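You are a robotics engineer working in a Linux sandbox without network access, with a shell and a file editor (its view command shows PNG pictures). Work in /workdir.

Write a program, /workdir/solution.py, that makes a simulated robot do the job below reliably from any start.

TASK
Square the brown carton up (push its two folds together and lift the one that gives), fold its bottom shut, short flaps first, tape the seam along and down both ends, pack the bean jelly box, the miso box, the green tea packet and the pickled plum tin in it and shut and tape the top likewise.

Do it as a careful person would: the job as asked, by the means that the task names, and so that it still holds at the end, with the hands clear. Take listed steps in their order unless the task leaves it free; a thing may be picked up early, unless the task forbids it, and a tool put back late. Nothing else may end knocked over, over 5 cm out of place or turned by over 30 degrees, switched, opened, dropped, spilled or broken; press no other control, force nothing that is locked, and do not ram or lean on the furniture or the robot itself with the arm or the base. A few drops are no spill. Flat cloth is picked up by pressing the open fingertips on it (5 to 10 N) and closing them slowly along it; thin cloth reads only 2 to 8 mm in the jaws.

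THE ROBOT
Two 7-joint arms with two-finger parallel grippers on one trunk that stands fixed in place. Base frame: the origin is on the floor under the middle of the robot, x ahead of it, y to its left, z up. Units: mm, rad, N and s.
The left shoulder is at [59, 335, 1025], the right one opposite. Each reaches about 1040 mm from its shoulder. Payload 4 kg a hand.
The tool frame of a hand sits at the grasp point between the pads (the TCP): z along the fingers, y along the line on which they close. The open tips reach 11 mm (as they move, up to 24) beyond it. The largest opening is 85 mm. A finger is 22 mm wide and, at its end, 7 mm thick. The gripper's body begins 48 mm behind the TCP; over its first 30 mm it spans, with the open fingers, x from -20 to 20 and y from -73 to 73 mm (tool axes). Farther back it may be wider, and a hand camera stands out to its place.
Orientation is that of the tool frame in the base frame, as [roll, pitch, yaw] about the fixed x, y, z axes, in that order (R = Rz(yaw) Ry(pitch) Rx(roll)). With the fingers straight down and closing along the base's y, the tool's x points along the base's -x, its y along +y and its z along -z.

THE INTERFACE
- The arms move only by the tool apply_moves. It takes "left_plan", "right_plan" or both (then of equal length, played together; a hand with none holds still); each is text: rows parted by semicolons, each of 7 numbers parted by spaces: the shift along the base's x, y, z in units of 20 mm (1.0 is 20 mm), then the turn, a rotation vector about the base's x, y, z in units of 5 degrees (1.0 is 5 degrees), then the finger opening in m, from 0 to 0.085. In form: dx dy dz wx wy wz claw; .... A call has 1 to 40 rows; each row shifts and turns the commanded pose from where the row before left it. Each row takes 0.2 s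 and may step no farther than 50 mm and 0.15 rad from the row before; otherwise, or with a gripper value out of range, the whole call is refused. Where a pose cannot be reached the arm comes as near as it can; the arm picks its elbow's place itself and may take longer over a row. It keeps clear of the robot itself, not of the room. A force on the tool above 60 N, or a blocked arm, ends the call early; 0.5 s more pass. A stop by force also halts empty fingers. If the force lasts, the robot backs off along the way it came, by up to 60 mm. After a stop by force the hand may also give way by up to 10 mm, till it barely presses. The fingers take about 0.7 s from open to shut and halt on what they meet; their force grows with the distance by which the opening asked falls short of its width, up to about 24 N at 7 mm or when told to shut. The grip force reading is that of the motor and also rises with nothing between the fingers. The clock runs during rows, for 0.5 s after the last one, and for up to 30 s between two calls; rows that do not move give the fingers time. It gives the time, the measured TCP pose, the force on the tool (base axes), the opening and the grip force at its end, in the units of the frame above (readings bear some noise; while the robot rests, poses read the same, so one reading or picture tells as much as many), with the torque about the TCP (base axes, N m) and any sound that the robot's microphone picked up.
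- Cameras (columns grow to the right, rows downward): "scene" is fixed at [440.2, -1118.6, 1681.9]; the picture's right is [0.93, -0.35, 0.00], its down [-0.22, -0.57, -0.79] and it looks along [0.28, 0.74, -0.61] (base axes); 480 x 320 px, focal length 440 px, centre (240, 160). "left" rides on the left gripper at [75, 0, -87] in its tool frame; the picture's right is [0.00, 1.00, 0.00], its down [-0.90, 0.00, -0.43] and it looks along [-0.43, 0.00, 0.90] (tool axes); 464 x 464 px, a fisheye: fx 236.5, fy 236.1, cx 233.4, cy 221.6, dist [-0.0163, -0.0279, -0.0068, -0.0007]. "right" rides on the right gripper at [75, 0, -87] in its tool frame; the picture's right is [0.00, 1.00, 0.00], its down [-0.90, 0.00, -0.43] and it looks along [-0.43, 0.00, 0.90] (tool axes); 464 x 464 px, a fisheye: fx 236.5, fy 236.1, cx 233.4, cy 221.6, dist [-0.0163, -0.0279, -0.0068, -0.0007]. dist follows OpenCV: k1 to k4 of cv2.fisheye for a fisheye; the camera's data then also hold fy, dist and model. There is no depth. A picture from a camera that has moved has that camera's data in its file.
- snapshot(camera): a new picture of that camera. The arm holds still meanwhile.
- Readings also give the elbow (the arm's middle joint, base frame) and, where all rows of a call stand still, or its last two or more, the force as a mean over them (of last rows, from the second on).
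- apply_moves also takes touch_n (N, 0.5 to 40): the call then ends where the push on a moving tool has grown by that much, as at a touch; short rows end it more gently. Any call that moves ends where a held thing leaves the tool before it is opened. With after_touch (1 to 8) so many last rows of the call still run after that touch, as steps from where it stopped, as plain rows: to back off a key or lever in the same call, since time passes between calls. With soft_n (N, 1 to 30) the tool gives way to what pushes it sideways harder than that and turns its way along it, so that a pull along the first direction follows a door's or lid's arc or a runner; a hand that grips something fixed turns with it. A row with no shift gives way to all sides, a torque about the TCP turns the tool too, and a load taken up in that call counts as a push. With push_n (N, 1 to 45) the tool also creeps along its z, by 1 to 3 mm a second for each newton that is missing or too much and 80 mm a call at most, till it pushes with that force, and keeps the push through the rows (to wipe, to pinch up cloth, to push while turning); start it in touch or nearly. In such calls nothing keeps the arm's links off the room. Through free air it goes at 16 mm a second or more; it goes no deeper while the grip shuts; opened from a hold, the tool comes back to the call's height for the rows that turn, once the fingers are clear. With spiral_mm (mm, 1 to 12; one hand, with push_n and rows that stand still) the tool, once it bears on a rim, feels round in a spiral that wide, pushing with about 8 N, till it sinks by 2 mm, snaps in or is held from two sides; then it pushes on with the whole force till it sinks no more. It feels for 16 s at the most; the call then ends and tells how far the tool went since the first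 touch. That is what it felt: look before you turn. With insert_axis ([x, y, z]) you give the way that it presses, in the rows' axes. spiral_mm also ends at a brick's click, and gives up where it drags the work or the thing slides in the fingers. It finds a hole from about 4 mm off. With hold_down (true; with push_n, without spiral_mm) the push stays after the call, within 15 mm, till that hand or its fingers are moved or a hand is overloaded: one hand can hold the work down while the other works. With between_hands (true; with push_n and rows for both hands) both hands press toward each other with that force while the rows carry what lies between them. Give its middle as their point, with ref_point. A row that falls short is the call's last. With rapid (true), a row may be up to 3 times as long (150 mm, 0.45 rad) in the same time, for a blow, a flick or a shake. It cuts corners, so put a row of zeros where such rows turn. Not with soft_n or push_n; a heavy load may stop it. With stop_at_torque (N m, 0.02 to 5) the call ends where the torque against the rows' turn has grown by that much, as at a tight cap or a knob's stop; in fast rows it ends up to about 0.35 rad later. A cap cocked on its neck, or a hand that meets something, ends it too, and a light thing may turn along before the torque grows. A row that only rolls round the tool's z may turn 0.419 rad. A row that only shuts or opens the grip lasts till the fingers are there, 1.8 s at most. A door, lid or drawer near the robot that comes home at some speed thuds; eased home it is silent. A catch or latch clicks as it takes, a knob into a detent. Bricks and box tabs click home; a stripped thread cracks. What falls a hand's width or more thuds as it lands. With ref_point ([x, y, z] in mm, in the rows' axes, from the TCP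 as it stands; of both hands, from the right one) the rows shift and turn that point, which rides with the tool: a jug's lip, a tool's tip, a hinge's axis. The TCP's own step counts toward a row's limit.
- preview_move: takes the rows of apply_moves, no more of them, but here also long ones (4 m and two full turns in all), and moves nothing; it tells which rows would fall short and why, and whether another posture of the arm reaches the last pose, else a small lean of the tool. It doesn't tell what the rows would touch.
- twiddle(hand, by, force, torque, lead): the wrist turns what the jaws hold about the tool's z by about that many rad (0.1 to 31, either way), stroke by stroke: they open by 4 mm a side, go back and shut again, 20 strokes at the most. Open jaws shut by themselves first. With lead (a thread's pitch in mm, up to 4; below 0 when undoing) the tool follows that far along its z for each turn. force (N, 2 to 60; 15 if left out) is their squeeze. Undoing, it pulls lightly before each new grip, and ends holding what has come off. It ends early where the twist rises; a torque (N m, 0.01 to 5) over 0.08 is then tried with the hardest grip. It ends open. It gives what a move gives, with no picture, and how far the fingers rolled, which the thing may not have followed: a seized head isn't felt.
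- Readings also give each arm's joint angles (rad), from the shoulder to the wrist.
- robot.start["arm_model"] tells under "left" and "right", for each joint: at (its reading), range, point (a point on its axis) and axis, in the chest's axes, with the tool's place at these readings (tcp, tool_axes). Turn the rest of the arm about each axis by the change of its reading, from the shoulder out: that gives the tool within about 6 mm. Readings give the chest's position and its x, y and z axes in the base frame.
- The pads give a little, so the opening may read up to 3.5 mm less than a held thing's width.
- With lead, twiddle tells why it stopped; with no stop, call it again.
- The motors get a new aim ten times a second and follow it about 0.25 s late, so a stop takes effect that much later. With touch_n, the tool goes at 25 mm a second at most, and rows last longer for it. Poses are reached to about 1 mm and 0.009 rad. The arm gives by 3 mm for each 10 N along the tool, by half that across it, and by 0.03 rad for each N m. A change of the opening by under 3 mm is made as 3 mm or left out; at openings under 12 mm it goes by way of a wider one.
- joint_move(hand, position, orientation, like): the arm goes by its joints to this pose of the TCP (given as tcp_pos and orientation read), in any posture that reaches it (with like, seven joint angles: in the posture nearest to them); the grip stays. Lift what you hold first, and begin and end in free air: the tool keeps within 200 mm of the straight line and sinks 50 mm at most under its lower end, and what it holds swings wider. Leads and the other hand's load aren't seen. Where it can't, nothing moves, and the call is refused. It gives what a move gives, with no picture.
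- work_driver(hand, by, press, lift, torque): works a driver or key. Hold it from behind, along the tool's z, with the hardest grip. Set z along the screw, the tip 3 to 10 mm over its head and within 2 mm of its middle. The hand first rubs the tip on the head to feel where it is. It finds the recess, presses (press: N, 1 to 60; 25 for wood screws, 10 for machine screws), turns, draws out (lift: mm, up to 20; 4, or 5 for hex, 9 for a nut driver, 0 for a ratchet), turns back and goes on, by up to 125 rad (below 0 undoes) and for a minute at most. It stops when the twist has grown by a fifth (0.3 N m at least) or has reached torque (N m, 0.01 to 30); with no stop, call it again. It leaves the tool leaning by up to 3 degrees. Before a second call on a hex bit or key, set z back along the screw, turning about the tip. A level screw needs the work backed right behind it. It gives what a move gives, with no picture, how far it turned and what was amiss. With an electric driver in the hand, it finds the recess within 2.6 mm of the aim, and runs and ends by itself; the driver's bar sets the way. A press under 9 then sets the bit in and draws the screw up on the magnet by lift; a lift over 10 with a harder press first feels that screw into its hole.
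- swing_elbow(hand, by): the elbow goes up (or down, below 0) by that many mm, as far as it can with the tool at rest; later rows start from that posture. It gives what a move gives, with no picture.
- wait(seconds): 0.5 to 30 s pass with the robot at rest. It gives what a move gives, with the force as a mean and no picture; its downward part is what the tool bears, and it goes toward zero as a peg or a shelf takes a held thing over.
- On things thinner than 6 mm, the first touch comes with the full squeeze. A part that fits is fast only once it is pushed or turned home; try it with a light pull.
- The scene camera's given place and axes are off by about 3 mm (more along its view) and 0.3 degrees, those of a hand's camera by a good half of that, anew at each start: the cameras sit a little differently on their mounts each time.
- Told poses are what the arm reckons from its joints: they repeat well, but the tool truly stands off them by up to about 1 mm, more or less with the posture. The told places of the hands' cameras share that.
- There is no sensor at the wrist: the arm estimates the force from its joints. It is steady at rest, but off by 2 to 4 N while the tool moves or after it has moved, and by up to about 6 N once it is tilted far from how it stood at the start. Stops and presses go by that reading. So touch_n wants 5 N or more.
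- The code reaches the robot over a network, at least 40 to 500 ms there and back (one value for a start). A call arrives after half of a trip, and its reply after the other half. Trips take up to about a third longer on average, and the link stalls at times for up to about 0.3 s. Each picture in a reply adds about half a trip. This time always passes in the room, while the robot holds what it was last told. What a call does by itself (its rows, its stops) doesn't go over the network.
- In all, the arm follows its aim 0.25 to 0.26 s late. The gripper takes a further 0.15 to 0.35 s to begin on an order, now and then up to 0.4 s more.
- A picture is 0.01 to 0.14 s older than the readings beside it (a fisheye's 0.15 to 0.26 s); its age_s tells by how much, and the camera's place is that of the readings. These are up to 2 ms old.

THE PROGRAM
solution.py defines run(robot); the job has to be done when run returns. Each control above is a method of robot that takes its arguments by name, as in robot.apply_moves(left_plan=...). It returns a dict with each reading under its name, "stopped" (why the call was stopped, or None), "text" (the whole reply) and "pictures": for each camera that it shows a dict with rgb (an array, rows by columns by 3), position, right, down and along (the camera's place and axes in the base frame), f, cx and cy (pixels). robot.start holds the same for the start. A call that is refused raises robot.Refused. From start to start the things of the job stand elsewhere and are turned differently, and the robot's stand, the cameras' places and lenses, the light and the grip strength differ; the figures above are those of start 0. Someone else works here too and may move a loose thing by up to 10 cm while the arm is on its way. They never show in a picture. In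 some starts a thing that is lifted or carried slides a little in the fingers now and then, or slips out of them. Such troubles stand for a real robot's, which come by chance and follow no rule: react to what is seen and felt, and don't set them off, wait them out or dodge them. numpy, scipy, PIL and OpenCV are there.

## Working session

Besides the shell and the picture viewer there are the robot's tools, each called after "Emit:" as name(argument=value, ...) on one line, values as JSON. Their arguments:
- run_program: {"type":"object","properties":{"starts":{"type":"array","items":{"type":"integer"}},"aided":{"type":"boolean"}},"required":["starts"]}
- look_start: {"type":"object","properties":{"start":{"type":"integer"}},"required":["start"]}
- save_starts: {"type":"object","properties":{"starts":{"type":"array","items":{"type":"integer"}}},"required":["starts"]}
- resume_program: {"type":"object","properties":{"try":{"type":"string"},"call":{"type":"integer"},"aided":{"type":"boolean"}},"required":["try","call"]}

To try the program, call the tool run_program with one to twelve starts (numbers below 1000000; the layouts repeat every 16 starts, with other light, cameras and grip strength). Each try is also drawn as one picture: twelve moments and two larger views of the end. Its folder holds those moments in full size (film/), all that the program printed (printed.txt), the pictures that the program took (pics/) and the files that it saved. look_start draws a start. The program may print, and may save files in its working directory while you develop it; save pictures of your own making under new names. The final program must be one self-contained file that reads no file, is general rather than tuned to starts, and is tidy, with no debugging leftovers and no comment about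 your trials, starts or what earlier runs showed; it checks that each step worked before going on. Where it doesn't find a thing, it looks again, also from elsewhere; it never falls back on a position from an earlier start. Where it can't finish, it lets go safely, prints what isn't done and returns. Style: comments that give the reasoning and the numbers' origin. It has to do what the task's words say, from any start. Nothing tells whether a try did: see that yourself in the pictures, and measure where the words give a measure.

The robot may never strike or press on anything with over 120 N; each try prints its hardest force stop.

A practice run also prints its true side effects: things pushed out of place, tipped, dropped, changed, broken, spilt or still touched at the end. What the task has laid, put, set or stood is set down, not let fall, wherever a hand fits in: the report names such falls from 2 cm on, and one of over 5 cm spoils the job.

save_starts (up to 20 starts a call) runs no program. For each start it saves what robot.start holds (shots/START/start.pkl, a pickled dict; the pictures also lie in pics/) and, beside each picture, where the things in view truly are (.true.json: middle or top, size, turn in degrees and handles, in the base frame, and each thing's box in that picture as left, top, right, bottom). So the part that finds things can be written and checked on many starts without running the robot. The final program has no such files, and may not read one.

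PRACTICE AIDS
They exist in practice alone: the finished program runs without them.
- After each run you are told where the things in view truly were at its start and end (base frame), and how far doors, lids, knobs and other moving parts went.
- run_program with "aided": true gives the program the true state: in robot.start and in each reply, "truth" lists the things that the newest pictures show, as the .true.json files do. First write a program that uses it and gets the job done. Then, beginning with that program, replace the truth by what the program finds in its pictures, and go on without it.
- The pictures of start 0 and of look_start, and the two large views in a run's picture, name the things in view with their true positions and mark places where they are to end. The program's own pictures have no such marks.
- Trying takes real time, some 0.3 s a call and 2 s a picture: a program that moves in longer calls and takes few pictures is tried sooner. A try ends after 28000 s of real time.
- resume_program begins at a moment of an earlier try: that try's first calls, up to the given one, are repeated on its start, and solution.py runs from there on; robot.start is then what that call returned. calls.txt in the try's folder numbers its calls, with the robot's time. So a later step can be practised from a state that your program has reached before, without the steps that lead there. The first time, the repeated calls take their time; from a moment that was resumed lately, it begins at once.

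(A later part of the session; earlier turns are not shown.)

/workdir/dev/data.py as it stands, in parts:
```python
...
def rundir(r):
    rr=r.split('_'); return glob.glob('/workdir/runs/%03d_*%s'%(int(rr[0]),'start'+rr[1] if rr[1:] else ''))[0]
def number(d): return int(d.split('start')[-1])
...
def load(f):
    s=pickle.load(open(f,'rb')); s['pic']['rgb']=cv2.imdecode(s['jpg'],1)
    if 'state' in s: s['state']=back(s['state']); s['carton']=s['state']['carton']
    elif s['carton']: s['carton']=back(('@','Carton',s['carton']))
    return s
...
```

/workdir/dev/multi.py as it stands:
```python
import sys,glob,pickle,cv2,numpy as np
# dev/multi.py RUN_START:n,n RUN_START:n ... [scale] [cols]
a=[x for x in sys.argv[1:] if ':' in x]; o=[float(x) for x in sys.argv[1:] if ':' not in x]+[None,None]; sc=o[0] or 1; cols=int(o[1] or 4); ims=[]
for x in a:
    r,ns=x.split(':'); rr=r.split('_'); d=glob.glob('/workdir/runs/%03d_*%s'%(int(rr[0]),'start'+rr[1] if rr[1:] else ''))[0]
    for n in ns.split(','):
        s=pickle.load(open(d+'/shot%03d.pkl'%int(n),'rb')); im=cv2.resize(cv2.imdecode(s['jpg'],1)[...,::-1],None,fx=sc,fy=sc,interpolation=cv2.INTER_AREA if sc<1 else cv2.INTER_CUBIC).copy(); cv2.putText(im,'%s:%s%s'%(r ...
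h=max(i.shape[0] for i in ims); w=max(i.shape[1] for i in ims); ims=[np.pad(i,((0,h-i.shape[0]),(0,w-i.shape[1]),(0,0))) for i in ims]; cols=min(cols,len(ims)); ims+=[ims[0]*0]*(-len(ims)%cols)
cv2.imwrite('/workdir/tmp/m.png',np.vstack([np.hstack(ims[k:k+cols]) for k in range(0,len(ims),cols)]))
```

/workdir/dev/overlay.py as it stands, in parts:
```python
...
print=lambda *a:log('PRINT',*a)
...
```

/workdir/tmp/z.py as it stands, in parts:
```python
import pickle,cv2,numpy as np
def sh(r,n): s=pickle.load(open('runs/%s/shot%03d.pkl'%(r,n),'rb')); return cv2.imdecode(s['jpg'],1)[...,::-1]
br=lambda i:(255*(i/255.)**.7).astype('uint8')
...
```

```bash
cd /workdir; sed -n 110,185p src/30_things.py; cat dev/mock.py | head -70; cat dev/spots.py
```

```text
HANDLE = block((130, 22, 34), (-88, HANDLE_Y, 0))
GUN_BALLS = np.array(
    [(x, HANDLE_Y, 0, 17, 15) for x in (-138, -108, -78)]
    + [(*(ROLL + heading(a) * (ROLL_RADIUS - 14))[:2], z, 14, 6) for a in range(0, 360, 40) for z in (-15, 15)]
    + [(*ROLLER[:2], z, 0, 4) for z in (-22, 0, 22)]
    + [(x, y, z, r, 2) for x, y, r in ((128, -27, 0), (105, -30, 8)) for z in (-22, 22)], float)

# For each thing: the blocks that it fills, and, with their colours, those by which it is known in pictures.
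SHAPES = {name: (block(size), [(block(size), colour)]) for name, size, colour in (
    (JELLY, (110, 38, 28), "purple"), (MISO, (70, 52, 40), "orange"), (TEA, (75, 48, 36), "deep green"))}
SHAPES[TIN] = drum(52, 43), [(drum(52, 10, (0, 0, 16.5), 7), "red")]    # its lid; the rest is a mirror
SHAPES[TRAY] = block((200, 240, 14)), [(block((194, 234, 12)), "green")]
SHAPES[GUN] = (np.vstack([HANDLE, drum(2 * ROLL_RADIUS, 58, ROLL), block((76, 44, 58), (118, -40, 0), -10)]),
               [(HANDLE, "red"), (drum(74, 49, ROLL, 7), "red")]
               + [(block((18, 19, 48), ROLL + heading(a) * (ROLL_RADIUS - 9), a), "orange") for a in range(0, 360, 20)])


class Thing:
    """A rigid thing, by its name and where its frame is."""

    def __init__(self, name, centre, axes):
        self.name, self.centre, self.axes = name, centre, axes
        self.colours = [colour for blocks, colour in SHAPES[name][1] for _ in blocks]

    def place(self, blocks, grow=0.0):
        return np.hstack([self.centre + blocks[:, :3] @ self.axes.T,
                          (self.axes @ blocks[:, 3:12].reshape(-1, 3, 3)).reshape(-1, 9), blocks[:, 12:] + grow])

    def solids(self, grow=0.0):
        return self.place(SHAPES[self.name][0], grow)

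    def looks(self):
        return self.place(np.vstack([blocks for blocks, _ in SHAPES[self.name][1]]))

    def turned(self, spin, centre):
        return Thing(self.name, centre, spin @ self.axes)

    def moved(self, numbers):
        return self.turned(turn(Z, numbers[2]), self.centre + level(numbers))

    def outline(self):
        """Its length, width and height as it lies, and the bearing of its length."""
        size = 2 * SHAPES[self.name][0][0, 12:] if self.name != TIN else np.array([52.0, 52.0, 43.0])
        upright = np.abs(self.axes[2]).argmax()
        length, width = sorted({0, 1, 2} - {upright}, key=lambda axis: -size[axis])
        return size[[length, width, upright]], bearing(self.axes[:, length])

    def resting(self, floor=TABLE):
        return Thing(self.name, self.centre + Z * (floor - corners(self.solids())[..., 2].min()), self.axes)


def near(one, other, mm=8, degrees=4):
    return norm(one.centre - other.centre) < mm and np.degrees(norm(rotvec(one.axes @ other.axes.T))) < degrees


class Room:
    """The table by its front left corner, where it meets the side wall, and the way into its depth."""

    def __init__(self, corner, yaw):
        self.corner, self.yaw = level(corner, TABLE), yaw
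        self.deep, self.leftward = heading(yaw), heading(yaw + 90)
        at = lambda depth, left, z: self.corner + self.deep * depth + self.leftward * left + Z * z
        self.table = block((1000, 2000, 200), at(500, -1000, -100), yaw)
        self.rest = np.vstack([
            block((5000, 400, 3000), at(0, 190, 0), yaw),           # the wall, taken 10 mm nearer
            block((560, 2000, 640), at(720, -1000, 0), yaw),        # the instruction card and all behind it
            block((400, 4000, 3000), at(880, -1000, 0), yaw),       # the back wall
            block((1200, 400, 3000), at(400, -1700, 0), yaw),       # the furniture beyond the table's right end
            block((4000, 4000, 400), (0, 0, 1900)),                 # nothing is known of what is higher up
            block((170, 380, 80), at(385, -230, 0), yaw),           # the cloth behind the tray
            block((400, 440, 1000), (-230, 0, TABLE + 500)),        # the robot's trunk, between its arms
            block((320, 910, 200), (0, 0, TABLE - 100)),            # the robot's stand and its arms' feet
            block((100, 110, 640), (59, 332, TABLE)), block((100, 110, 640), (59, -332, TABLE))])

    def depth(self, points):
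        return (points - self.corner) @ self.deep
import sys,json,pickle,glob,re,time,os; sys.path.insert(0,'/workdir/dev'); os.environ['OMP_NUM_THREADS']=os.environ['OPENBLAS_NUM_THREADS']='1'
import numpy as np, build
from scipy.spatial.transform import Rotation as Rot
def make(i,last=99,noise=0,seed=0):
    G={}; exec(compile(build.dev(last,verbose=False,mock=True),'sol','exec'),G); st=pickle.load(open(f'/workdir/shots/{i}/start.pkl','rb')); rng=np.random.default_rng(seed)
    class R:
        class Refused(Exception): pass
        def __init__(s):
            s.start=st; s.arm={h:G['Arm'](st,h) for h in G['HANDS']}; s.q={h:np.array(st[h+'_joint angles']) for h in s.arm}; s.g={h:85 for h in s.arm}; s.t=0
            s.cmd={h:(np.array(st[h+'_tcp_pos']),Rot.from_euler('xyz',st[h+'_orientation']).as_matrix()) for h in s.arm}
        def out(s):
            o=dict(text='',stopped=None,clock=s.t)
            for h in s.arm: o.update({h+'_tcp_pos':s.cmd[h][0],h+'_orientation':Rot.from_matrix(s.cmd[h][1]).as_euler('xyz'),h+'_finger_gap':s.g[h],h+'_force':[0,0,0],h+'_joint angles':s.q[h],h+'_finger_force':0})
            return o
        def apply_moves(s,**k):
            for h in s.arm:
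                if h+'_plan' in k:
                    rows=np.array([[float(x) for x in r.split()] for r in k[h+'_plan'].split(';')])
                    for r in rows:
                        s.cmd[h]=(s.cmd[h][0]+r[:3]*20,Rot.from_rotvec(np.radians(r[3:6]*5)).as_matrix()@s.cmd[h][1]); s.g[h]=max(r[6]*1000,20*(h in G['JOB'][0].bot.carrying))
                        s.q[h]=s.arm[h].track(s.q[h][None],*s.cmd[h],2)[0][0]
            s.t+=len(rows)*.2+.8; return s.out()
        def wait(s,seconds): s.t+=seconds; return s.out()
        def joint_move(s,hand,position,orientation,like):
            s.q[hand]=np.array(like); s.cmd[hand]=(np.array(position),Rot.from_euler('xyz',orientation).as_matrix()); s.t+=3.3; return s.out()
    J=G['Job']; L=json.load(open(f'/workdir/dev/layouts/{i}.json')); T=L['T']
    def survey(s):
        s.room=G['Room'](np.array(L['room'][0]),L['room'][1]); tt=G['true_thing']
        s.things={t.name:t for t in [tt(n,T[n]) for n in ('red tape gun','green tray',*G['GOODS'])]}
        s.carton=G['truth_carton'](T,None); s.carton.flaps=np.nan_to_num(s.carton.flaps)
    J.survey=survey
    if os.environ.get('STAND'):
        def stand(s): s.carton=G['Carton'](s.spot,G['turn'](G['Z'],s.seam),90).resting()
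        J.square=stand; qt=J.quarter_turn; J.quarter_turn=lambda s,i,e=None:qt(s,i,e) if i else None
    for n in dir(J):
        if n.startswith('see_'): setattr(J,n,lambda s,*a,**k:90 if 0 else True)
        if n.startswith('check_'): setattr(J,n,lambda s,*a,**k:True)
    J.see_flaps=lambda s,w:s.carton.flaps[1,w].min()
    return G,R()
def one(a):
    i,last=a; G,r=make(i,last); t=time.time(); G['run'](r); open(f'/workdir/tmp/mock{i}.txt','w').write('\n'.join(G['LOG'])+'\n'); L=G['LOG']
    sc=[];k=None
    for l in L:
        if l.startswith('=='): k=l.split()[1]
        if l.startswith(' plan'):
            v=float(re.search(r'=(\d\.\d\d)',l).group(1))
            if v<.65: sc.append('%s:%s=%.2f'%(k,l.split()[1],v))
    f=max([n for n,l in enumerate(L) if 'PLAN FAIL' in l],default=None); sc+=['SLID']*sum('plan slide' in l for l in L)
    return '%2d %s %s | %s (%.0fs)'%(i,next((l.strip() for l in L if 'spot' in l),''),' '.join(sc),L[-1][:700],time.time()-t)+(''.join('\n     '+l[:250] for l in L[f:-1]) if f and 'no way' in L[-1] or "get at" in L[-1] else '')
if __name__=='__main__':
    from multiprocessing import Pool
    ids=[int(x) for x in sys.argv[1].split(',')] if sys.argv[1]!='all' else range(16); last=int(sys.argv[2]) if len(sys.argv)>2 else 99
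    for s in Pool(2).imap(one,[(i,last) for i in ids]): print(s,flush=True)
"""plan scores for steps 5..7 at given spots: spots.py name 'python list of (layout,x,y,seam,seed)' (x None = own choice)"""
import sys,os; sys.path.insert(0,'/workdir/dev'); os.environ['STAND']='1'
from mock import *
def one(a):
    i,x,y,seam,seed=a[:5]; last=a[5] if len(a)>5 else 7; G,r=make(i,99); t=time.time(); job=G['Job'](r); job.bot.random=np.random.default_rng(seed); job.survey(); job.choose_spot()
    if x is not None: job.spot,job.seam=np.array([x,y,740.]),seam
    job.carton=G['Carton'](job.spot,G['turn'](G['Z'],job.seam),90).resting(); out=[]; draws=''
    try:
        for k,f in ((5,job.fold_three),(6,job.fold_last),(7,job.tape)):
            if k>last: break
            f()
            if k==5:
                p=next(iter(job.folds.values())); hp=next(iter(job.folds)); ho=G['OTHER'][hp]
                draws=hp[0]+' '+' '.join('%.2f'%d[p.best[hp]] for d in p.draws[:6])+' | '+' '.join('%.2f'%d[p.best[ho]] for d in p.draws[6:9])
    except G['Trouble'] as e: out.append(str(e))
    L=G['LOG']; sc=[l.split()[1][0]+l.split()[3][0]+re.search(r'=(\d\.\d\d)',l).group(1)+('*' if l.count(' 0.')+l.count(' -')+l.count(' reach')+l.count(' 1.')>1 else '') for l in L if l.startswith(' plan')]
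    why=[l.strip()[5:150] for l in L if 'why' in l]
    return '%2d %4.0f %4.0f %3.0f s%d | %s %s | %s (%.0fs)'%(i,*job.spot[:2],job.seam,seed,' '.join(sc),' '.join(out),draws,time.time()-t)+''.join('\n        '+w for w in why[-2:])
if __name__=='__main__':
    from multiprocessing import Pool
    with open('/workdir/tmp/%s.txt'%sys.argv[1],'w') as f:
        for s in Pool(2).imap(one,eval(sys.argv[2])): f.write(s+'\n'); f.flush()
```

```bash
cd /workdir; for s in 401 402 405 406 407 410 415; do echo "# $s"; grep -A22 "plan tape the seam" runs/065_start$s/log.txt | grep -E "along|grip call|snap" | cut -c1-150 | head -12; done
```

```text
# 401
   grip call 138 place [-51.4 -18.    1.8] slant 52 stayed True centre err [ 0.  1. -3.]
  150   435 along     R e[1 0 1] F[ 2  1 -4] g22 L e[ 0  0 12] F[-4  2 21] g0 heard: rip, rip, rip, rip
  160   446 cut       R e[-2  2  0] F[-3  4 -4] g22 L e[ 2 -2 12] F[ 1 -1 17] g0 heard: snap
   grip call 372 place [-48.2 -18.    1.7] slant 59 stayed True centre err [ 1.  1. -2.]
   grip call 376 place [-47.1 -18.    0.7] slant 59 stayed True centre err [-1.  1. -1.]
  388  1059 along     R e[-2 -1  1] F[ 1  1 -4] g22 L e[ 0  0 12] F[-4  5 22] g0 heard: rip, rip, rip, rip, rip
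  398  1070 cut       R e[-6  2  1] F[-4  5 -4] g22 L e[ 1 -1 12] F[-1  3 20] g0 heard: snap
# 402
   grip call 184 place [-55.1 -18.    7. ] slant 51 stayed True centre err [ 3.  1. -8.]
  196   704 along     R e[0 1 0] F[ 1 -1 -2] g22 L e[ 1  0 12] F[-5  5 16] g0 heard: rip, rip, rip, rip
  206   718 cut       R e[-4  3 -1] F[-3  5 -3] g22 L e[ 3 -1 12] F[-1  2 15] g0 heard: snap
   grip call 432 place [-53.7 -18.    4. ] slant 47 stayed False centre err [ 2.  0. -6.]
   grip call 434 place [-53.3 -18.    4.1] slant 47 stayed True centre err [ 2.  1. -6.]
  445  1439 along     R e[0 1 2] F[ 1  0 -3] g22 L e[ 0  0 10] F[-4  6 14] g0 heard: rip, rip, rip, rip
# 405
   grip call 152 place [-54.5 -18.    1.3] slant 51 stayed True centre err [ 0.  1. -2.]
  164   605 along     R e[0 1 0] F[ 0 -2 -4] g22 L e[ 0  0 13] F[-4  6 21] g0 heard: rip, rip, rip, rip
  174   620 cut       R e[-4  4  0] F[-3  2 -5] g22 L e[ 2 -1 13] F[-2  2 20] g0 heard: snap
   grip call 380 place [-52.3 -18.   -2.1] slant 48 stayed True centre err [-2. -0.  0.]
  391  1319 along     R e[-1  0  1] F[-1 -4 -5] g22 L e[ 0  0 12] F[-5  6 18] g0 heard: rip, rip, rip, rip
# 406
   grip call 161 place [-52.7 -18.    3.3] slant 49 stayed True centre err [-1.  1. -5.]
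  172   510 along     R e[-1  1  2] F[-3  0 -7] g22 L e[ 0  1 13] F[-3  9 20] g0 heard: snap
  182   521 cut       R e[-3  2  1] F[-4  4 -7] g24 L e[ 1 -1 12] F[-2  6 17] g0 heard: snap
   grip call 392 place [-52.3 -18.    0.1] slant 49 stayed True centre err [-3.  1. -3.]
  403  1125 along     R e[0 0 0] F[-2  0 -7] g22 L e[ 0  0 11] F[-4  7 15] g0 heard: snap
   grip call 430 place [-53.3 -18.    2.4] slant 68 stayed False centre err [-4.  1. -1.]
      why: 0.18 r reach cut51 ; 0.29 apart along37 [  7 -55 -63]-[136  12  83] ; 0.33 r ease down49[ 0.5  1.1 -1.   2.4  2.5  2.   1.6]
   grip call 432 place [-53.4 -18.    3.4] slant 68 stayed True centre err [-4.  1. -2.]
   grip call 441 place [-59.3 -18.   -0.7] slant 51 stayed False centre err [-1.  1. -2.]
   grip call 443 place [-58.3 -18.   -2.3] slant 51 stayed True centre err [-3. -0. -2.]
== END call 448 t=1268 {'rip': 13, 'snap': 3}
# 407
   grip call 204 place [-52.3 -18.   -4.6] slant 50 stayed True centre err [-3.  0.  0.]
  215   757 along     R e[0 1 0] F[ 1  2 -5] g22 L e[ 0  0 13] F[-6  3 19] g0 heard: snap
  225   769 cut       R e[-3  3 -1] F[ 0  4 -7] g24 L e[ 1 -1 13] F[-4  1 18] g0 heard: snap
   grip call 432 place [-51.4 -18.   -5. ] slant 49 stayed True centre err [-3.  1.  2.]
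  444  1408 along     R e[0 1 1] F[-1  2 -5] g22 L e[ 1 -1 12] F[-7  2 19] g0 heard: rip, rip, rip, rip, rip
  452  1416           R e[-2  2  2] F[-3  4 -4] g25 heard: snap, rip
  454  1421 cut       R e[-2  3  1] F[-5  4 -4] g26 L e[ 3 -2 12] F[-4  0 17] g0 heard: snap
# 410
   grip call 136 place [-52.7 -18.   -0.3] slant 49 stayed True centre err [-2. -1. -3.]
  143   491 on        R e[ 0  0 10] F[ 3 -3  5] g22 L e[ 2 -1 12] F[-2 -3 22] g64 heard: rip, snap, rip
  147   507 along     R e[0 1 1] F[ 2 -1 -4] g22 L e[ 0  0 11] F[-4  0 20] g0 heard: snap
   grip call 173 place [-38.3 -18.   -0.2] slant 87 stayed False centre err [-4. -3.  2.]
# 415
   grip call 143 place [-53.4 -18.   -3.6] slant 49 stayed True centre err [-0. -1.  0.]
  154   486 along     R e[-1  0  1] F[-1 -1 -4] g22 L e[ 1  0 11] F[-5  4 18] g0 heard: rip, rip, rip, rip, rip
  164   498 cut       R e[-3  4  0] F[-2  2 -7] g22 L e[ 2 -2 12] F[-3  1 17] g0 heard: snap
```

```bash
cd /workdir; STAND=1 timeout 500 python3 dev/mock.py 11,13 5 | cut -c1-400; grep -E "plan|why" tmp/mock11.txt | cut -c1-260; grep -E "PLAN FAIL|why|spot" runs/065_start411/log.txt | sed -E 's/[0-9.>-]*>//g' | cut -c1-220 | head -20
```

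```text
11 spot [651.8 249.6 740. ] -30.0 5:fold=0.57 5:fold=0.64 | == END call 47 t=159 {'rip': 0, 'snap': 0} (56s)
13 spot [627.5 200.3 740. ] -30.0  | == END call 47 t=159 {'rip': 0, 'snap': 0} (37s)
 plan turn the carton =1.00 reach reach 1.00 2s ['r az-101 ln48', 'l az113 ln60']
 plan turn the carton =1.00 reach 1.00 2s ['r az-101 ln48', 'l az108 ln43']
 plan fold a short flap =0.57 0.13>0.66>0.54>0.54>0.54>0.57 -0.25>0.10>0.15>0.31>0.37>0.38 5s ['l az-139 ln24']
      why: 0.57 l reach start0 ; 0.69 l still fold4 link7
 plan fold a short flap =1.00 1.00 1s ['l az136 ln20']
 plan fold a long flap =0.64 -0.52>0.35>0.20>-0.02>0.19>0.37 -0.32>0.34>0.24>0.51>0.52>0.64 45s ['l az-119 ln11', 'r az-133 ln41']
      why: 0.64 apart fold13 [   0    0 -165]-[ -7 -55 -63] ; 0.97 l catch3 [ -7 -46   7] s22
   spot [651.5 253.8 740. ] -30.0
      why: 0.46 r raise17 [-7 21  7] s20 ; 0.88 l crack13 [-7 -3 19] s14
      why: 0.46 r raise17 [-7 21  7] s20 ; 0.88 l crack13 [-7 -3 19] s14
 PLAN FAIL fold a long flap ['-0.17', '0.25']
      why: -0.02 apart fold13 [   0    0 -165]-[  7  55 -63] ; 0.34 l reach catch3 ; 0.62 l ease catch3[ 0.1  1.1 -0.7  0.4 -2.3 -1.9  1.9]
      why: 0.25 apart fold13 [   0    0 -205]-[  58   34 -152] ; 0.96 l fold10 [ -7 -46   7] s22
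 PLAN FAIL fold a long flap ['-0.08', '-0.03']
      why: 0.13 apart fold13 [   0    0 -205]-[  58   34 -152] ; 0.26 l reach catch3 ; 0.66 l ease catch3[ 0.1  1.1 -0.5  0.4 -2.4 -1.9  1.9]
      why: -0.03 apart fold13 [   0    0 -165]-[-42 -15 -93] ; 0.94 l fold10 [ -7 -46   7] s22 ; 0.96 r ease fold13[ 0.9  1.  -0.2  0.8  1.1  1.1  2.6]
 PLAN FAIL fold a long flap ['-0.49', '-0.35']
      why: -0.28 apart fold14 [   0    0 -205]-[  58   34 -152] ; 0.34 l reach catch3 ; 0.70 l ease catch3[ 0.1  1.1 -0.6  0.4 -2.3 -1.9  1.9]
      why: -0.13 apart fold13 [   0    0 -165]-[  7  55 -63] ; 0.95 l fold10 [ -7 -46   7] s22
 PLAN FAIL fold a long flap ['-0.49', '-0.79']
      why: -0.49 apart fold13 [   0    0 -165]-[  7  55 -63] ; 0.44 l reach catch3 ; 0.81 l ease catch3[ 0.1  1.1 -0.5  0.5 -2.4 -1.9  1.9]
      why: -0.49 apart fold13 [   0    0 -165]-[ 87  12 -91] ; 0.93 l span6 [ -7 -46   7] s22
```

```bash
cd /workdir; L(){ awk -v a=$2 -v b=$3 '/^==/{k=$2} k>=a&&k<=b' runs/065_start$1/log.txt | sed -E 's/[0-9.>-]*>[0-9.>-]*//g' | cut -c1-${4:-190}; }; for s in 406 407 405; do echo "# $s"; L $s 7 7 | grep -A24 "plan tape" | grep -v "^  *[0-9]* *[0-9]*  *R e.*g22 $"; done; ls runs/065_start406/shot*.pkl | tr '\n' ' ' | sed 's/runs.065_start406.shot//g; s/.pkl//g'; echo; ls runs/065_start407/shot*.pkl | tr '\n' ' ' | sed 's/runs.065_start407.shot//g; s/.pkl//g'
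```

```text
# 406
 plan tape the seam =1.00 1.00 4s ['r az-166 ln58', 'l az97 ln64']
   grip call 161 place [-52.7 -18.    3.3] slant 49 stayed True centre err [-1.  1. -5.]
  162   482           R e[ 3 -3  1] F[ 4 -4 -5] g22 heard: rip
  165   485           R e[ 3 -4  0] F[ 5 -4 -6] g22 heard: rip
  167   487           R e[ 3 -4  1] F[ 2 -3 -5] g22 heard: rip
  168   495 on        R e[1 1 9] F[ 0 -3  6] g22 L e[-1 -2 12] F[ 1  5 16] g63 heard: rip
  169   497 make way  R e[1 1 9] F[ 0 -3  6] g22 L e[0 1 0] F[ 2  4 -2] g0 
  170   499 brace     R e[0 1 9] F[ 0 -3  5] g22 L e[ 0  1 13] F[-4  9 19] g0 
  172   510 along     R e[-1  1  2] F[-3  0 -7] g22 L e[ 0  1 13] F[-3  9 20] g0 heard: snap
  173   511           R e[-3  4  3] F[-6  5 -6] g22 heard: rip
  175   512           R e[-3  3  2] F[-5  3 -6] g23 heard: rip
  176   513           R e[-3  3  2] F[-6  2 -7] g23 
  177   514           R e[-4  3  2] F[-4  4 -8] g23 
  178   515           R e[-3  3  1] F[-4  4 -7] g23 
  179   516           R e[-3  3  3] F[-4  5 -7] g23 heard: rip
  180   516           R e[-3  3  3] F[-4  4 -6] g23 
  181   517           R e[-3  3  2] F[-4  3 -6] g23 
  182   521 cut       R e[-3  2  1] F[-4  4 -7] g24 L e[ 1 -1 12] F[-2  6 17] g0 heard: snap
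  183   524 leave     R e[0 0 2] F[-1  0 -8] g22 L e[ 1 -1 12] F[-1  6 17] g0 
  184   526 let go    R e[1 0 2] F[-1  2 -8] g22 L e[0 1 0] F[3 3 0] g0 
# 407
 plan tape the seam =0.91  7s ['r az-159 ln60', 'l az82 ln38']
   grip call 204 place [-52.3 -18.   -4.6] slant 50 stayed True centre err [-3.  0.  0.]
  205   729           R e[ 2 -4  1] F[ 5 -2 -4] g22 heard: rip
  207   731           R e[ 2 -3  0] F[ 4 -1 -5] g23 
  208   732           R e[ 2 -4  1] F[ 4  0 -5] g23 heard: rip
  209   733           R e[ 2 -4  0] F[ 4  0 -6] g23 
  210   734           R e[ 3 -4  1] F[ 4 -1 -5] g23 heard: rip
  211   742 on        R e[-2  1  5] F[1 0 3] g24 L e[ 1  0 13] F[-3  0 16] g64 heard: rip
  212   745 make way  R e[-1  1  6] F[1 0 4] g24 L e[-1  0  0] F[ 0 -1 -1] g0 
  213   747 brace     R e[-2  1  5] F[2 0 3] g24 L e[ 0  0 13] F[-6  3 18] g0 
  215   757 along     R e[0 1 0] F[ 1  2 -5] g22 L e[ 0  0 13] F[-6  3 19] g0 heard: snap
  216   758           R e[-2  3  0] F[-2  4 -5] g23 heard: rip
  217   759           R e[-2  3  1] F[-3  4 -6] g23 
  218   760           R e[-3  3  1] F[-3  4 -5] g23 
  219   761           R e[-3  4  0] F[-3  3 -5] g23 
  220   762           R e[-3  4  1] F[-4  4 -3] g23 
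  221   763           R e[-3  3  0] F[-4  4 -4] g23 
  222   764           R e[-3  4  1] F[-4  4 -4] g24 
  223   765           R e[-3  3  0] F[-3  5 -4] g24 
  224   766           R e[-3  3  0] F[-2  5 -4] g24 
  225   769 cut       R e[-3  3 -1] F[ 0  4 -7] g24 L e[ 1 -1 13] F[-4  1 18] g0 heard: snap
  226   773 leave     R e[ 0  0 -1] F[ 0  2 -6] g22 L e[ 1 -1 13] F[-4  1 18] g0 
  227   776 let go    R e[ 0  0 -1] F[ 0  2 -7] g22 L e[ 0  0 -1] F[-2 -1  1] g0 
# 405
 plan tape the seam =0.71  62s ['r az-163 ln63', 'l az96 ln59']
   grip call 152 place [-54.5 -18.    1.3] slant 51 stayed True centre err [ 0.  1. -2.]
  153   573           R e[ 2 -4  1] F[ 6 -7 -2] g22 heard: rip
  155   576           R e[ 2 -5  0] F[ 3 -7 -5] g22 heard: rip
  157   578           R e[ 3 -5  0] F[ 5 -6 -3] g22 heard: rip
  160   590 on        R e[0 1 5] F[-1 -3  4] g22 L e[ 0 -1 13] F[ 0  4 21] g62 heard: rip, rip, rip, ripheard: rip
  161   593 make way  R e[-1  2  5] F[ 0 -2  4] g22 L e[1 1 1] F[0 2 2] g0 
  162   595 brace     R e[-1  2  5] F[ 0 -2  4] g22 L e[ 0  0 13] F[-4  6 20] g0 
  164   605 along     R e[0 1 0] F[ 0 -2 -4] g22 L e[ 0  0 13] F[-4  6 21] g0 heard: rip, rip, rip, rip
  165   607           R e[-3  4  0] F[-3  2 -4] g22 heard: rip
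  168   610           R e[-3  3  1] F[-5  1 -3] g22 heard: rip
  172   615           R e[-3  4  1] F[-5  2 -3] g22 heard: rip
  174   620 cut       R e[-4  4  0] F[-3  2 -5] g22 L e[ 2 -1 13] F[-2  2 20] g0 heard: snap
  175   623 leave     R e[-1  2  0] F[-1 -2 -3] g22 L e[ 2 -1 13] F[-2  2 20] g0 
  176   626 let go    R e[0 2 0] F[ 0 -2 -4] g22 L e[0 0 0] F[0 3 2] g0 
003 004 011 012 014 015 028 029 033 034 040 041 046 047 053 054 069 070 076 077 083 084 090 091 096 097 102 103 110 111 116 117 122 123 126 127 135 136 142 143 147 149 153 161 185 192 194 199 200 201 202 203 209 210 216 217 224 225 231 232 235 236 240 242 247 248 254 255 260 262 267 268 274 275 280 282 287 288 294 295 299 301 306 307 315 316 321 322 327 328 334 335 339 340 345 346 351 352 355 356 364 365 371 372 377 379 383 392 430 432 441 443 448 
003 004 006 008 017 018 022 023 025 026 035 036 038 039 052 053 055 057 059 064 065 067 068 070 071 073 074 078 079 085 086 089 090 092 093 107 108 113 114 121 122 129 130 136 137 141 142 147 148 153 154 159 160 165 166 169 170 178 179 185 186 190 192 196 204 228 237 239 244 245 246 247 248 255 256 259 260 266 267 275 276 282 283 285 286 290 292 297 298 304 305 310 312 317 318 324 325 330 332 337 338 344 345 349 351 356 357 366 367 372 373 379 380 385 386 391 392 395 396 404 405 411 412 417 419 423 432 457 464 466 471 472 473 474 475 477 478 479 480 
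```

```bash
cd /workdir; python3 dev/multi.py 65_406:192,199,200,201 65_407:237,244,245,246 1.0 4; for s in 401 402 405 406 407 410 415; do echo "# $s"; grep -E "^ +[0-9]+ +[0-9]+ on  .*L e" runs/065_start$s/log.txt | cut -c1-150; done
```

```text
# 401
  146   421 on        R e[ 0 -1  4] F[2 1 4] g22 L e[ 1 -1 13] F[-2  2 18] g63 heard: rip, rip, rip, ripheard: rip
  384  1045 on        R e[ 0 -1  5] F[3 2 1] g22 L e[ 1  0 11] F[ 0  5 25] g64 heard: rip, rip, rip, rip, rip
# 402
  192   690 on        R e[ 0 -1  6] F[ 3 -2  3] g22 L e[ 1 -1 13] F[-1  4 18] g64 heard: rip, rip, rip, rip, rip
  442  1426 on        R e[0 0 4] F[0 0 5] g22 L e[ 2  0 11] F[-1  6 15] g63 heard: rip, rip, rip, ripheard: rip
# 405
  160   590 on        R e[0 1 5] F[-1 -3  4] g22 L e[ 0 -1 13] F[ 0  4 21] g62 heard: rip, rip, rip, ripheard: rip
  388  1304 on        R e[-1  0  4] F[ 1 -3  4] g22 L e[ 2 -1 12] F[ 1  3 19] g63 heard: rip, rip, rip, ripheard: rip
# 406
  168   495 on        R e[1 1 9] F[ 0 -3  6] g22 L e[-1 -2 12] F[ 1  5 16] g63 heard: rip
  399  1109 on        R e[ 2 -1  8] F[ 2 -1  4] g22 L e[ 2  0 11] F[ 2  6 16] g64 heard: rip, rip, rip
# 407
  211   742 on        R e[-2  1  5] F[1 0 3] g24 L e[ 1  0 13] F[-3  0 16] g64 heard: rip
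  440  1394 on        R e[1 0 8] F[1 0 3] g22 L e[ 2 -1 12] F[-3  1 20] g64 heard: rip, rip, rip
# 410
  143   491 on        R e[ 0  0 10] F[ 3 -3  5] g22 L e[ 2 -1 12] F[-2 -3 22] g64 heard: rip, snap, rip
# 415
  150   472 on        R e[0 1 7] F[ 0 -2  3] g22 L e[ 1 -2 13] F[-2  3 18] g63 heard: rip, rip, rip, rip, rip
```

View /workdir/tmp/m.png

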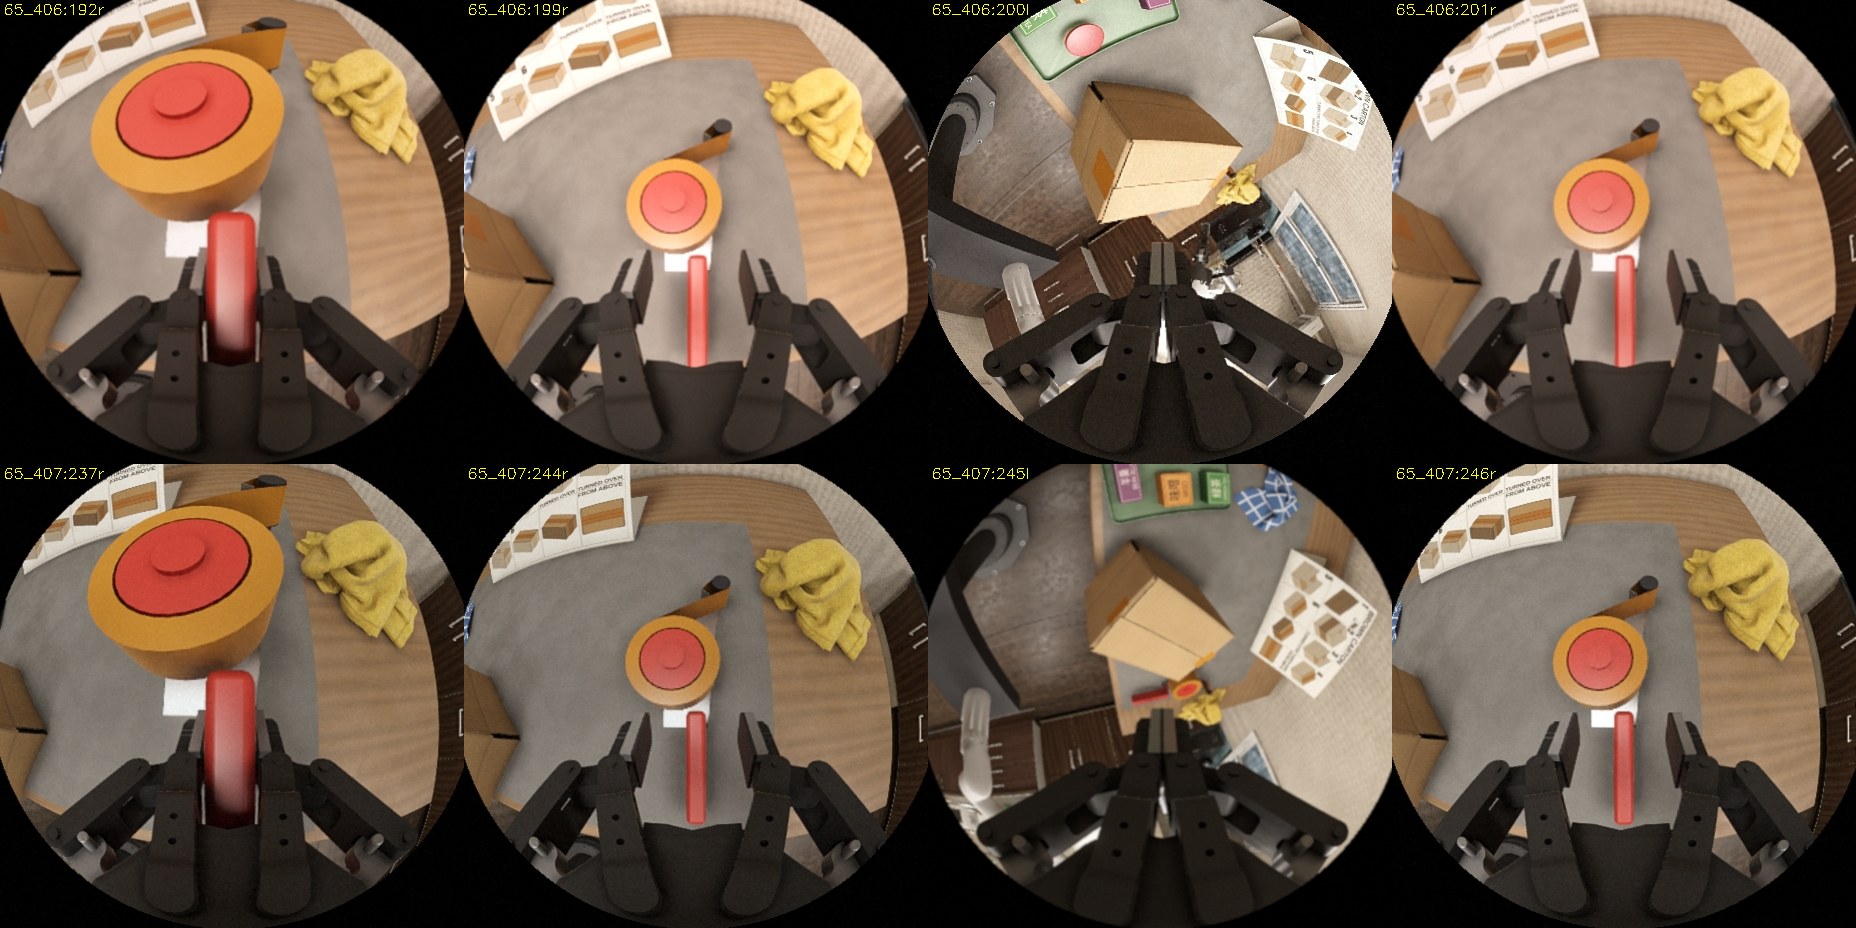

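```bash
cd /workdir; cat > tmp/crop.py <<'EOF'
import sys,pickle,cv2,numpy as np,glob
# crop.py run_start:n:cx:cy:half ...
ims=[]
for a in sys.argv[1:]:
    r,n,cx,cy,h=a.split(':'); rr=r.split('_'); d=glob.glob('/workdir/runs/%03d_*%s'%(int(rr[0]),'start'+rr[1]))[0]
    s=pickle.load(open(d+'/shot%03d.pkl'%int(n),'rb')); im=cv2.imdecode(s['jpg'],1)[...,::-1]; cx,cy,h=int(cx),int(cy),int(h)
    c=cv2.resize(np.ascontiguousarray(im[max(cy-h,0):cy+h,max(cx-h,0):cx+h]),(500,500),interpolation=cv2.INTER_CUBIC); cv2.putText(c,r+':'+n,(3,14),0,.5,(0,255,255)); ims.append(c)
while len(ims)%3 and len(ims)>3: ims.append(ims[0]*0)
cv2.imwrite('/workdir/tmp/m.png',np.vstack([np.hstack(ims[i:i+3]) for i in range(0,len(ims),3)]))
EOF
grep -E "^== (8|9|18|19) " runs/065_start405/log.txt; ls runs/065_start405/shot*.pkl | sed 's/runs.065_start405.shot//g; s/.pkl//g' | awk '$1>176 && $1<200 || $1>400' | tr '\n' ' '; python3 tmp/crop.py 65_406:200:225:155:100 65_407:245:225:150:100 65_405:191:232:170:130
```

```text
== 8 put the tape gun back and check the seam  call 176  t=626
== 9 turn the carton over  call 195  t=675
== 18 put the tape gun back and check the seam  call 403  t=1339
== 19 slide the tape gun home  call 421  t=1377
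177 186 191 192 193 194 195 404 412 417 418 419 420 421 
```

```bash
cd /workdir; python3 tmp/crop.py 65_406:200:225:155:100 65_407:245:225:150:100 65_405:192:232:200:180 65_405:418:232:200:180 65_406:161:232:232:232 65_407:204:232:232:232
```

```text
(no output)
```

View /workdir/tmp/m.png

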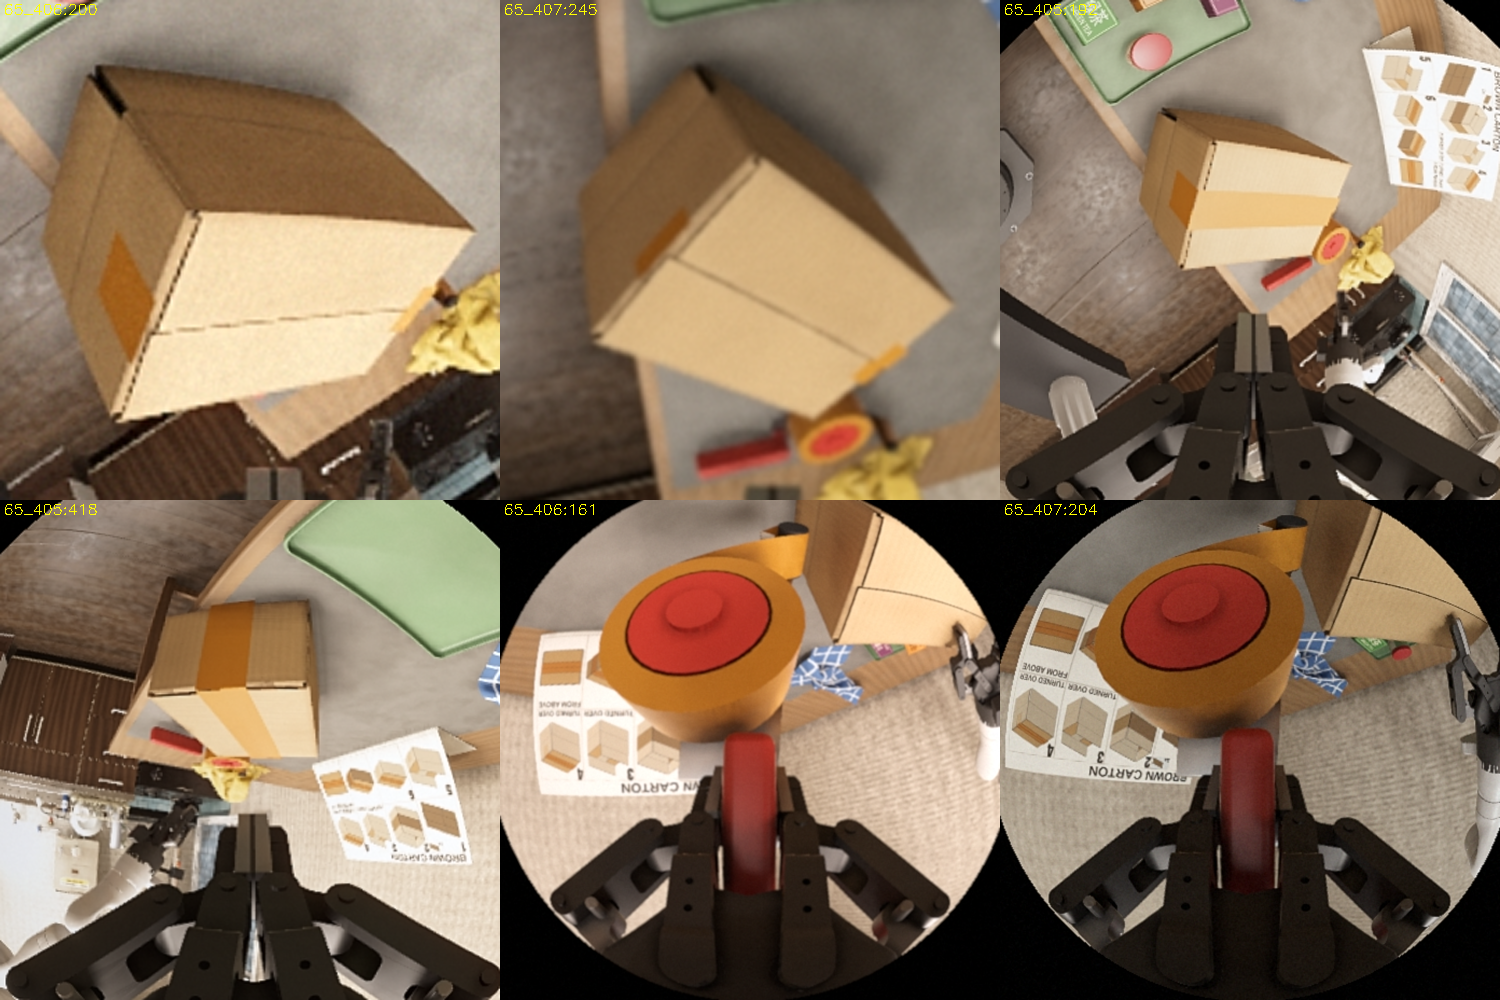

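```bash
cd /workdir; python3 - <<'EOF'
import pickle
for r,n in (('406',161),('406',185),('405',152),('405',177)):
    s=pickle.load(open(f'runs/065_start{r}/shot{n}.pkl','rb')); print(r,n,s['truth'].get('red tape gun'))
print([ (k) for k in s['truth']])
EOF
for s in 401 402 405 406 407 410 415; do echo "# $s"; grep -E "grip call|^== (7|8|17|18) " runs/065_start$s/log.txt | sed -E 's/place|stayed|centre err|grip call|put the tape.*|tape the.*//g' | tr -s ' ' | tr '\n' '|' | cut -c1-700; echo; done
```

```text
406 161 {'name': 'red tape gun', 'centre': [765.0, -285.0, 1004.0], 'size': [307.0, 125.0, 58.0], 'yaw': 145.0, 'tilt': 89, 'foot_top_z': [843.0, 1165.0], 'handles': [[764.0, -280.0, 1099.0]]}
406 185 {'name': 'red tape gun', 'centre': [458.0, 22.0, 1085.0], 'size': [307.0, 125.0, 58.0], 'yaw': -56.0, 'tilt': 85, 'foot_top_z': [919.0, 1250.0], 'handles': [[421.0, 73.0, 1156.0]]}
405 152 {'name': 'red tape gun', 'centre': [761.0, -272.0, 1011.0], 'size': [307.0, 125.0, 58.0], 'yaw': 126.0, 'tilt': 91, 'foot_top_z': [852.0, 1170.0], 'handles': [[753.0, -267.0, 1106.0]]}
405 177 {'name': 'red tape gun', 'centre': [445.0, 20.0, 1087.0], 'size': [307.0, 125.0, 58.0], 'yaw': -44.0, 'tilt': 90, 'foot_top_z': [923.0, 1250.0], 'handles': [[400.0, 64.0, 1158.0]]}
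['brown carton', 'bean jelly box', 'brown carton inside', 'miso box', 'green tea packet', 'pickled plum tin', 'red tape gun', 'brown carton back bottom flap', 'brown carton left bottom flap', 'brown carton back wall', 'brown carton front bottom flap', 'brown carton left wall', 'brown carton right wall', 'brown carton back top flap', 'brown carton left top flap', 'green tray']
# 401
== 7 | 134 [-53.4 -18. 6.1] slant 53 False [ 2. 1. -6.]| 138 [-51.4 -18. 1.8] slant 52 True [ 0. 1. -3.]|== 8 | 163 [-54.5 -18. 4.1] slant 54 True [ 3. 2. -5.]| 171 [-51.4 -18. 3.2] slant 49 False [ 2. 1. -4.]| 173 [-51.4 -18. 3.6] slant 49 True [ 2. 1. -4.]|== 17 | 358 [-49.9 -18. 5. ] slant 61 True [ 0. 0. -3.]|== 17 | 372 [-48.2 -18. 1.7] slant 59 True [ 1. 1. -2.]| 376 [-47.1 -18. 0.7] slant 59 True [-1. 1. -1.]|== 18 | 401 [-48.6 -18. 4.9] slant 61 True [ 0. 1. -4.]| 408 [-49.3 -18. 11.4] slant 63 True [ 2. 1. -8.]|== 18 |== 18 |== 18 |

# 402
== 7 | 175 [-52.2 -18. -0.3] slant 48 False [ 1. 0. -2.]| 184 [-55.1 -18. 7. ] slant 51 True [ 3. 1. -8.]|== 8 | 209 [-57.9 -18. 14.2] slant 56 False [ 6. 0. -13.]| 216 [-52.9 -18. 3.3] slant 52 False [ 2. 1. -4.]| 218 [-52.3 -18. -0.5] slant 50 True [ 1. 2. -2.]|== 17 | 424 [-53.2 -18. -1.5] slant 49 False [ 1. 2. -2.]| 432 [-53.7 -18. 4. ] slant 47 False [ 2. 0. -6.]| 434 [-53.3 -18. 4.1] slant 47 True [ 2. 1. -6.]|== 18 | 458 [-56.7 -18. 7.9] slant 50 False [ 5. 2. -8.]| 465 [-51.5 -18. 3.4] slant 45 False [-0. -1. -2.]| 467 [-53.5 -18. 4.1] slant 45 True [ 1. 0. -3.]|

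# 405
== 7 | 143 [-54. -18. 4.] slant 51 False [ 0. 0. -4.]| 152 [-54.5 -18. 1.3] slant 51 True [ 0. 1. -2.]|== 8 | 177 [-55.2 -18. 0.8] slant 52 False [ 1. 1. -2.]| 186 [-56.1 -18. 7.8] slant 53 True [ 2. 2. -7.]|== 17 | 371 [-54.2 -18. 3.2] slant 49 False [-1. 0. -4.]| 380 [-52.3 -18. -2.1] slant 48 True [-2. -0. 0.]|== 18 | 404 [-55.4 -18. 2.1] slant 51 False [-0. 1. -3.]| 412 [-56.5 -18. 9. ] slant 53 True [ 2. 1. -8.]|

# 406
== 7 | 153 [-51.2 -18. -2.8] slant 47 False [-3. 0. -0.]| 161 [-52.7 -18. 3.3] slant 49 True [-1. 1. -5.]|== 8 | 185 [-53.4 -18. 2.5] slant 53 False [-2. 2. -4.]| 192 [-53.4 -18. -1.6] slant 49 False [-2. 0. -1.]| 194 [-52.6 -18. -3.1] slant 48 True [-3. -0. -1.]|== 17 | 383 [-52.2 -18. -2.3] slant 48 False [-3. -0. -2.]| 392 [-52.3 -18. 0.1] slant 49 True [-3. 1. -3.]|== 17 | 430 [-53.3 -18. 2.4] slant 68 False [-4. 1. -1.]|== 17 |== 17 | 432 [-53.4 -18. 3.4] slant 68 True [-4. 1. -2.]| 441 [-59.3 -18. -0.7] slant 51 False [-1. 1. -2.]| 443 [-58.3 -18. -2.3] slant 51 True [-3. -0. -2.]|

# 407
== 7 | 196 [-51.9 -18. -1.7] slant 50 False [-4. 0. -2.]| 204 [-52.3 -18. -4.6] slant 50 True [-3. 0. 0.]|== 8 | 228 [-55.2 -18. -2.9] slant 54 False [-2. 2. 0.]| 237 [-55. -18. -0.4] slant 52 False [-2. 1. -3.]| 239 [-54.4 -18. -2.6] slant 51 True [-3. 1. -1.]|== 17 | 423 [-50. -18. -4.1] slant 49 False [-4. -0. 0.]| 432 [-51.4 -18. -5. ] slant 49 True [-3. 1. 2.]|== 18 | 457 [-54. -18. -3.] slant 53 False [-2. 2. -1.]| 464 [-53.6 -18. -1.4] slant 51 False [-3. 1. -2.]| 466 [-53.5 -18. -0.4] slant 52 True [-2. 0. -2.]|== 18 |

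# 410
== 7 | 129 [-51.2 -18. -3.7] slant 48 False [-4. 1. 0.]| 136 [-52.7 -18. -0.3] slant 49 True [-2. -1. -3.]|== 7 | 173 [-38.3 -18. -0.2] slant 87 False [-4. -3. 2.]|== 7 |

# 415
== 7 | 134 [-53.6 -18. -0.5] slant 49 False [-1. 1. -2.]| 143 [-53.4 -18. -3.6] slant 49 True [-0. -1. 0.]|== 8 | 167 [-56.2 -18. -0.8] slant 51 False [ 1. 1. -2.]| 174 [-54.3 -18. -1.3] slant 50 True [ 0. 2. -1.]|== 8 |== 8 |
```

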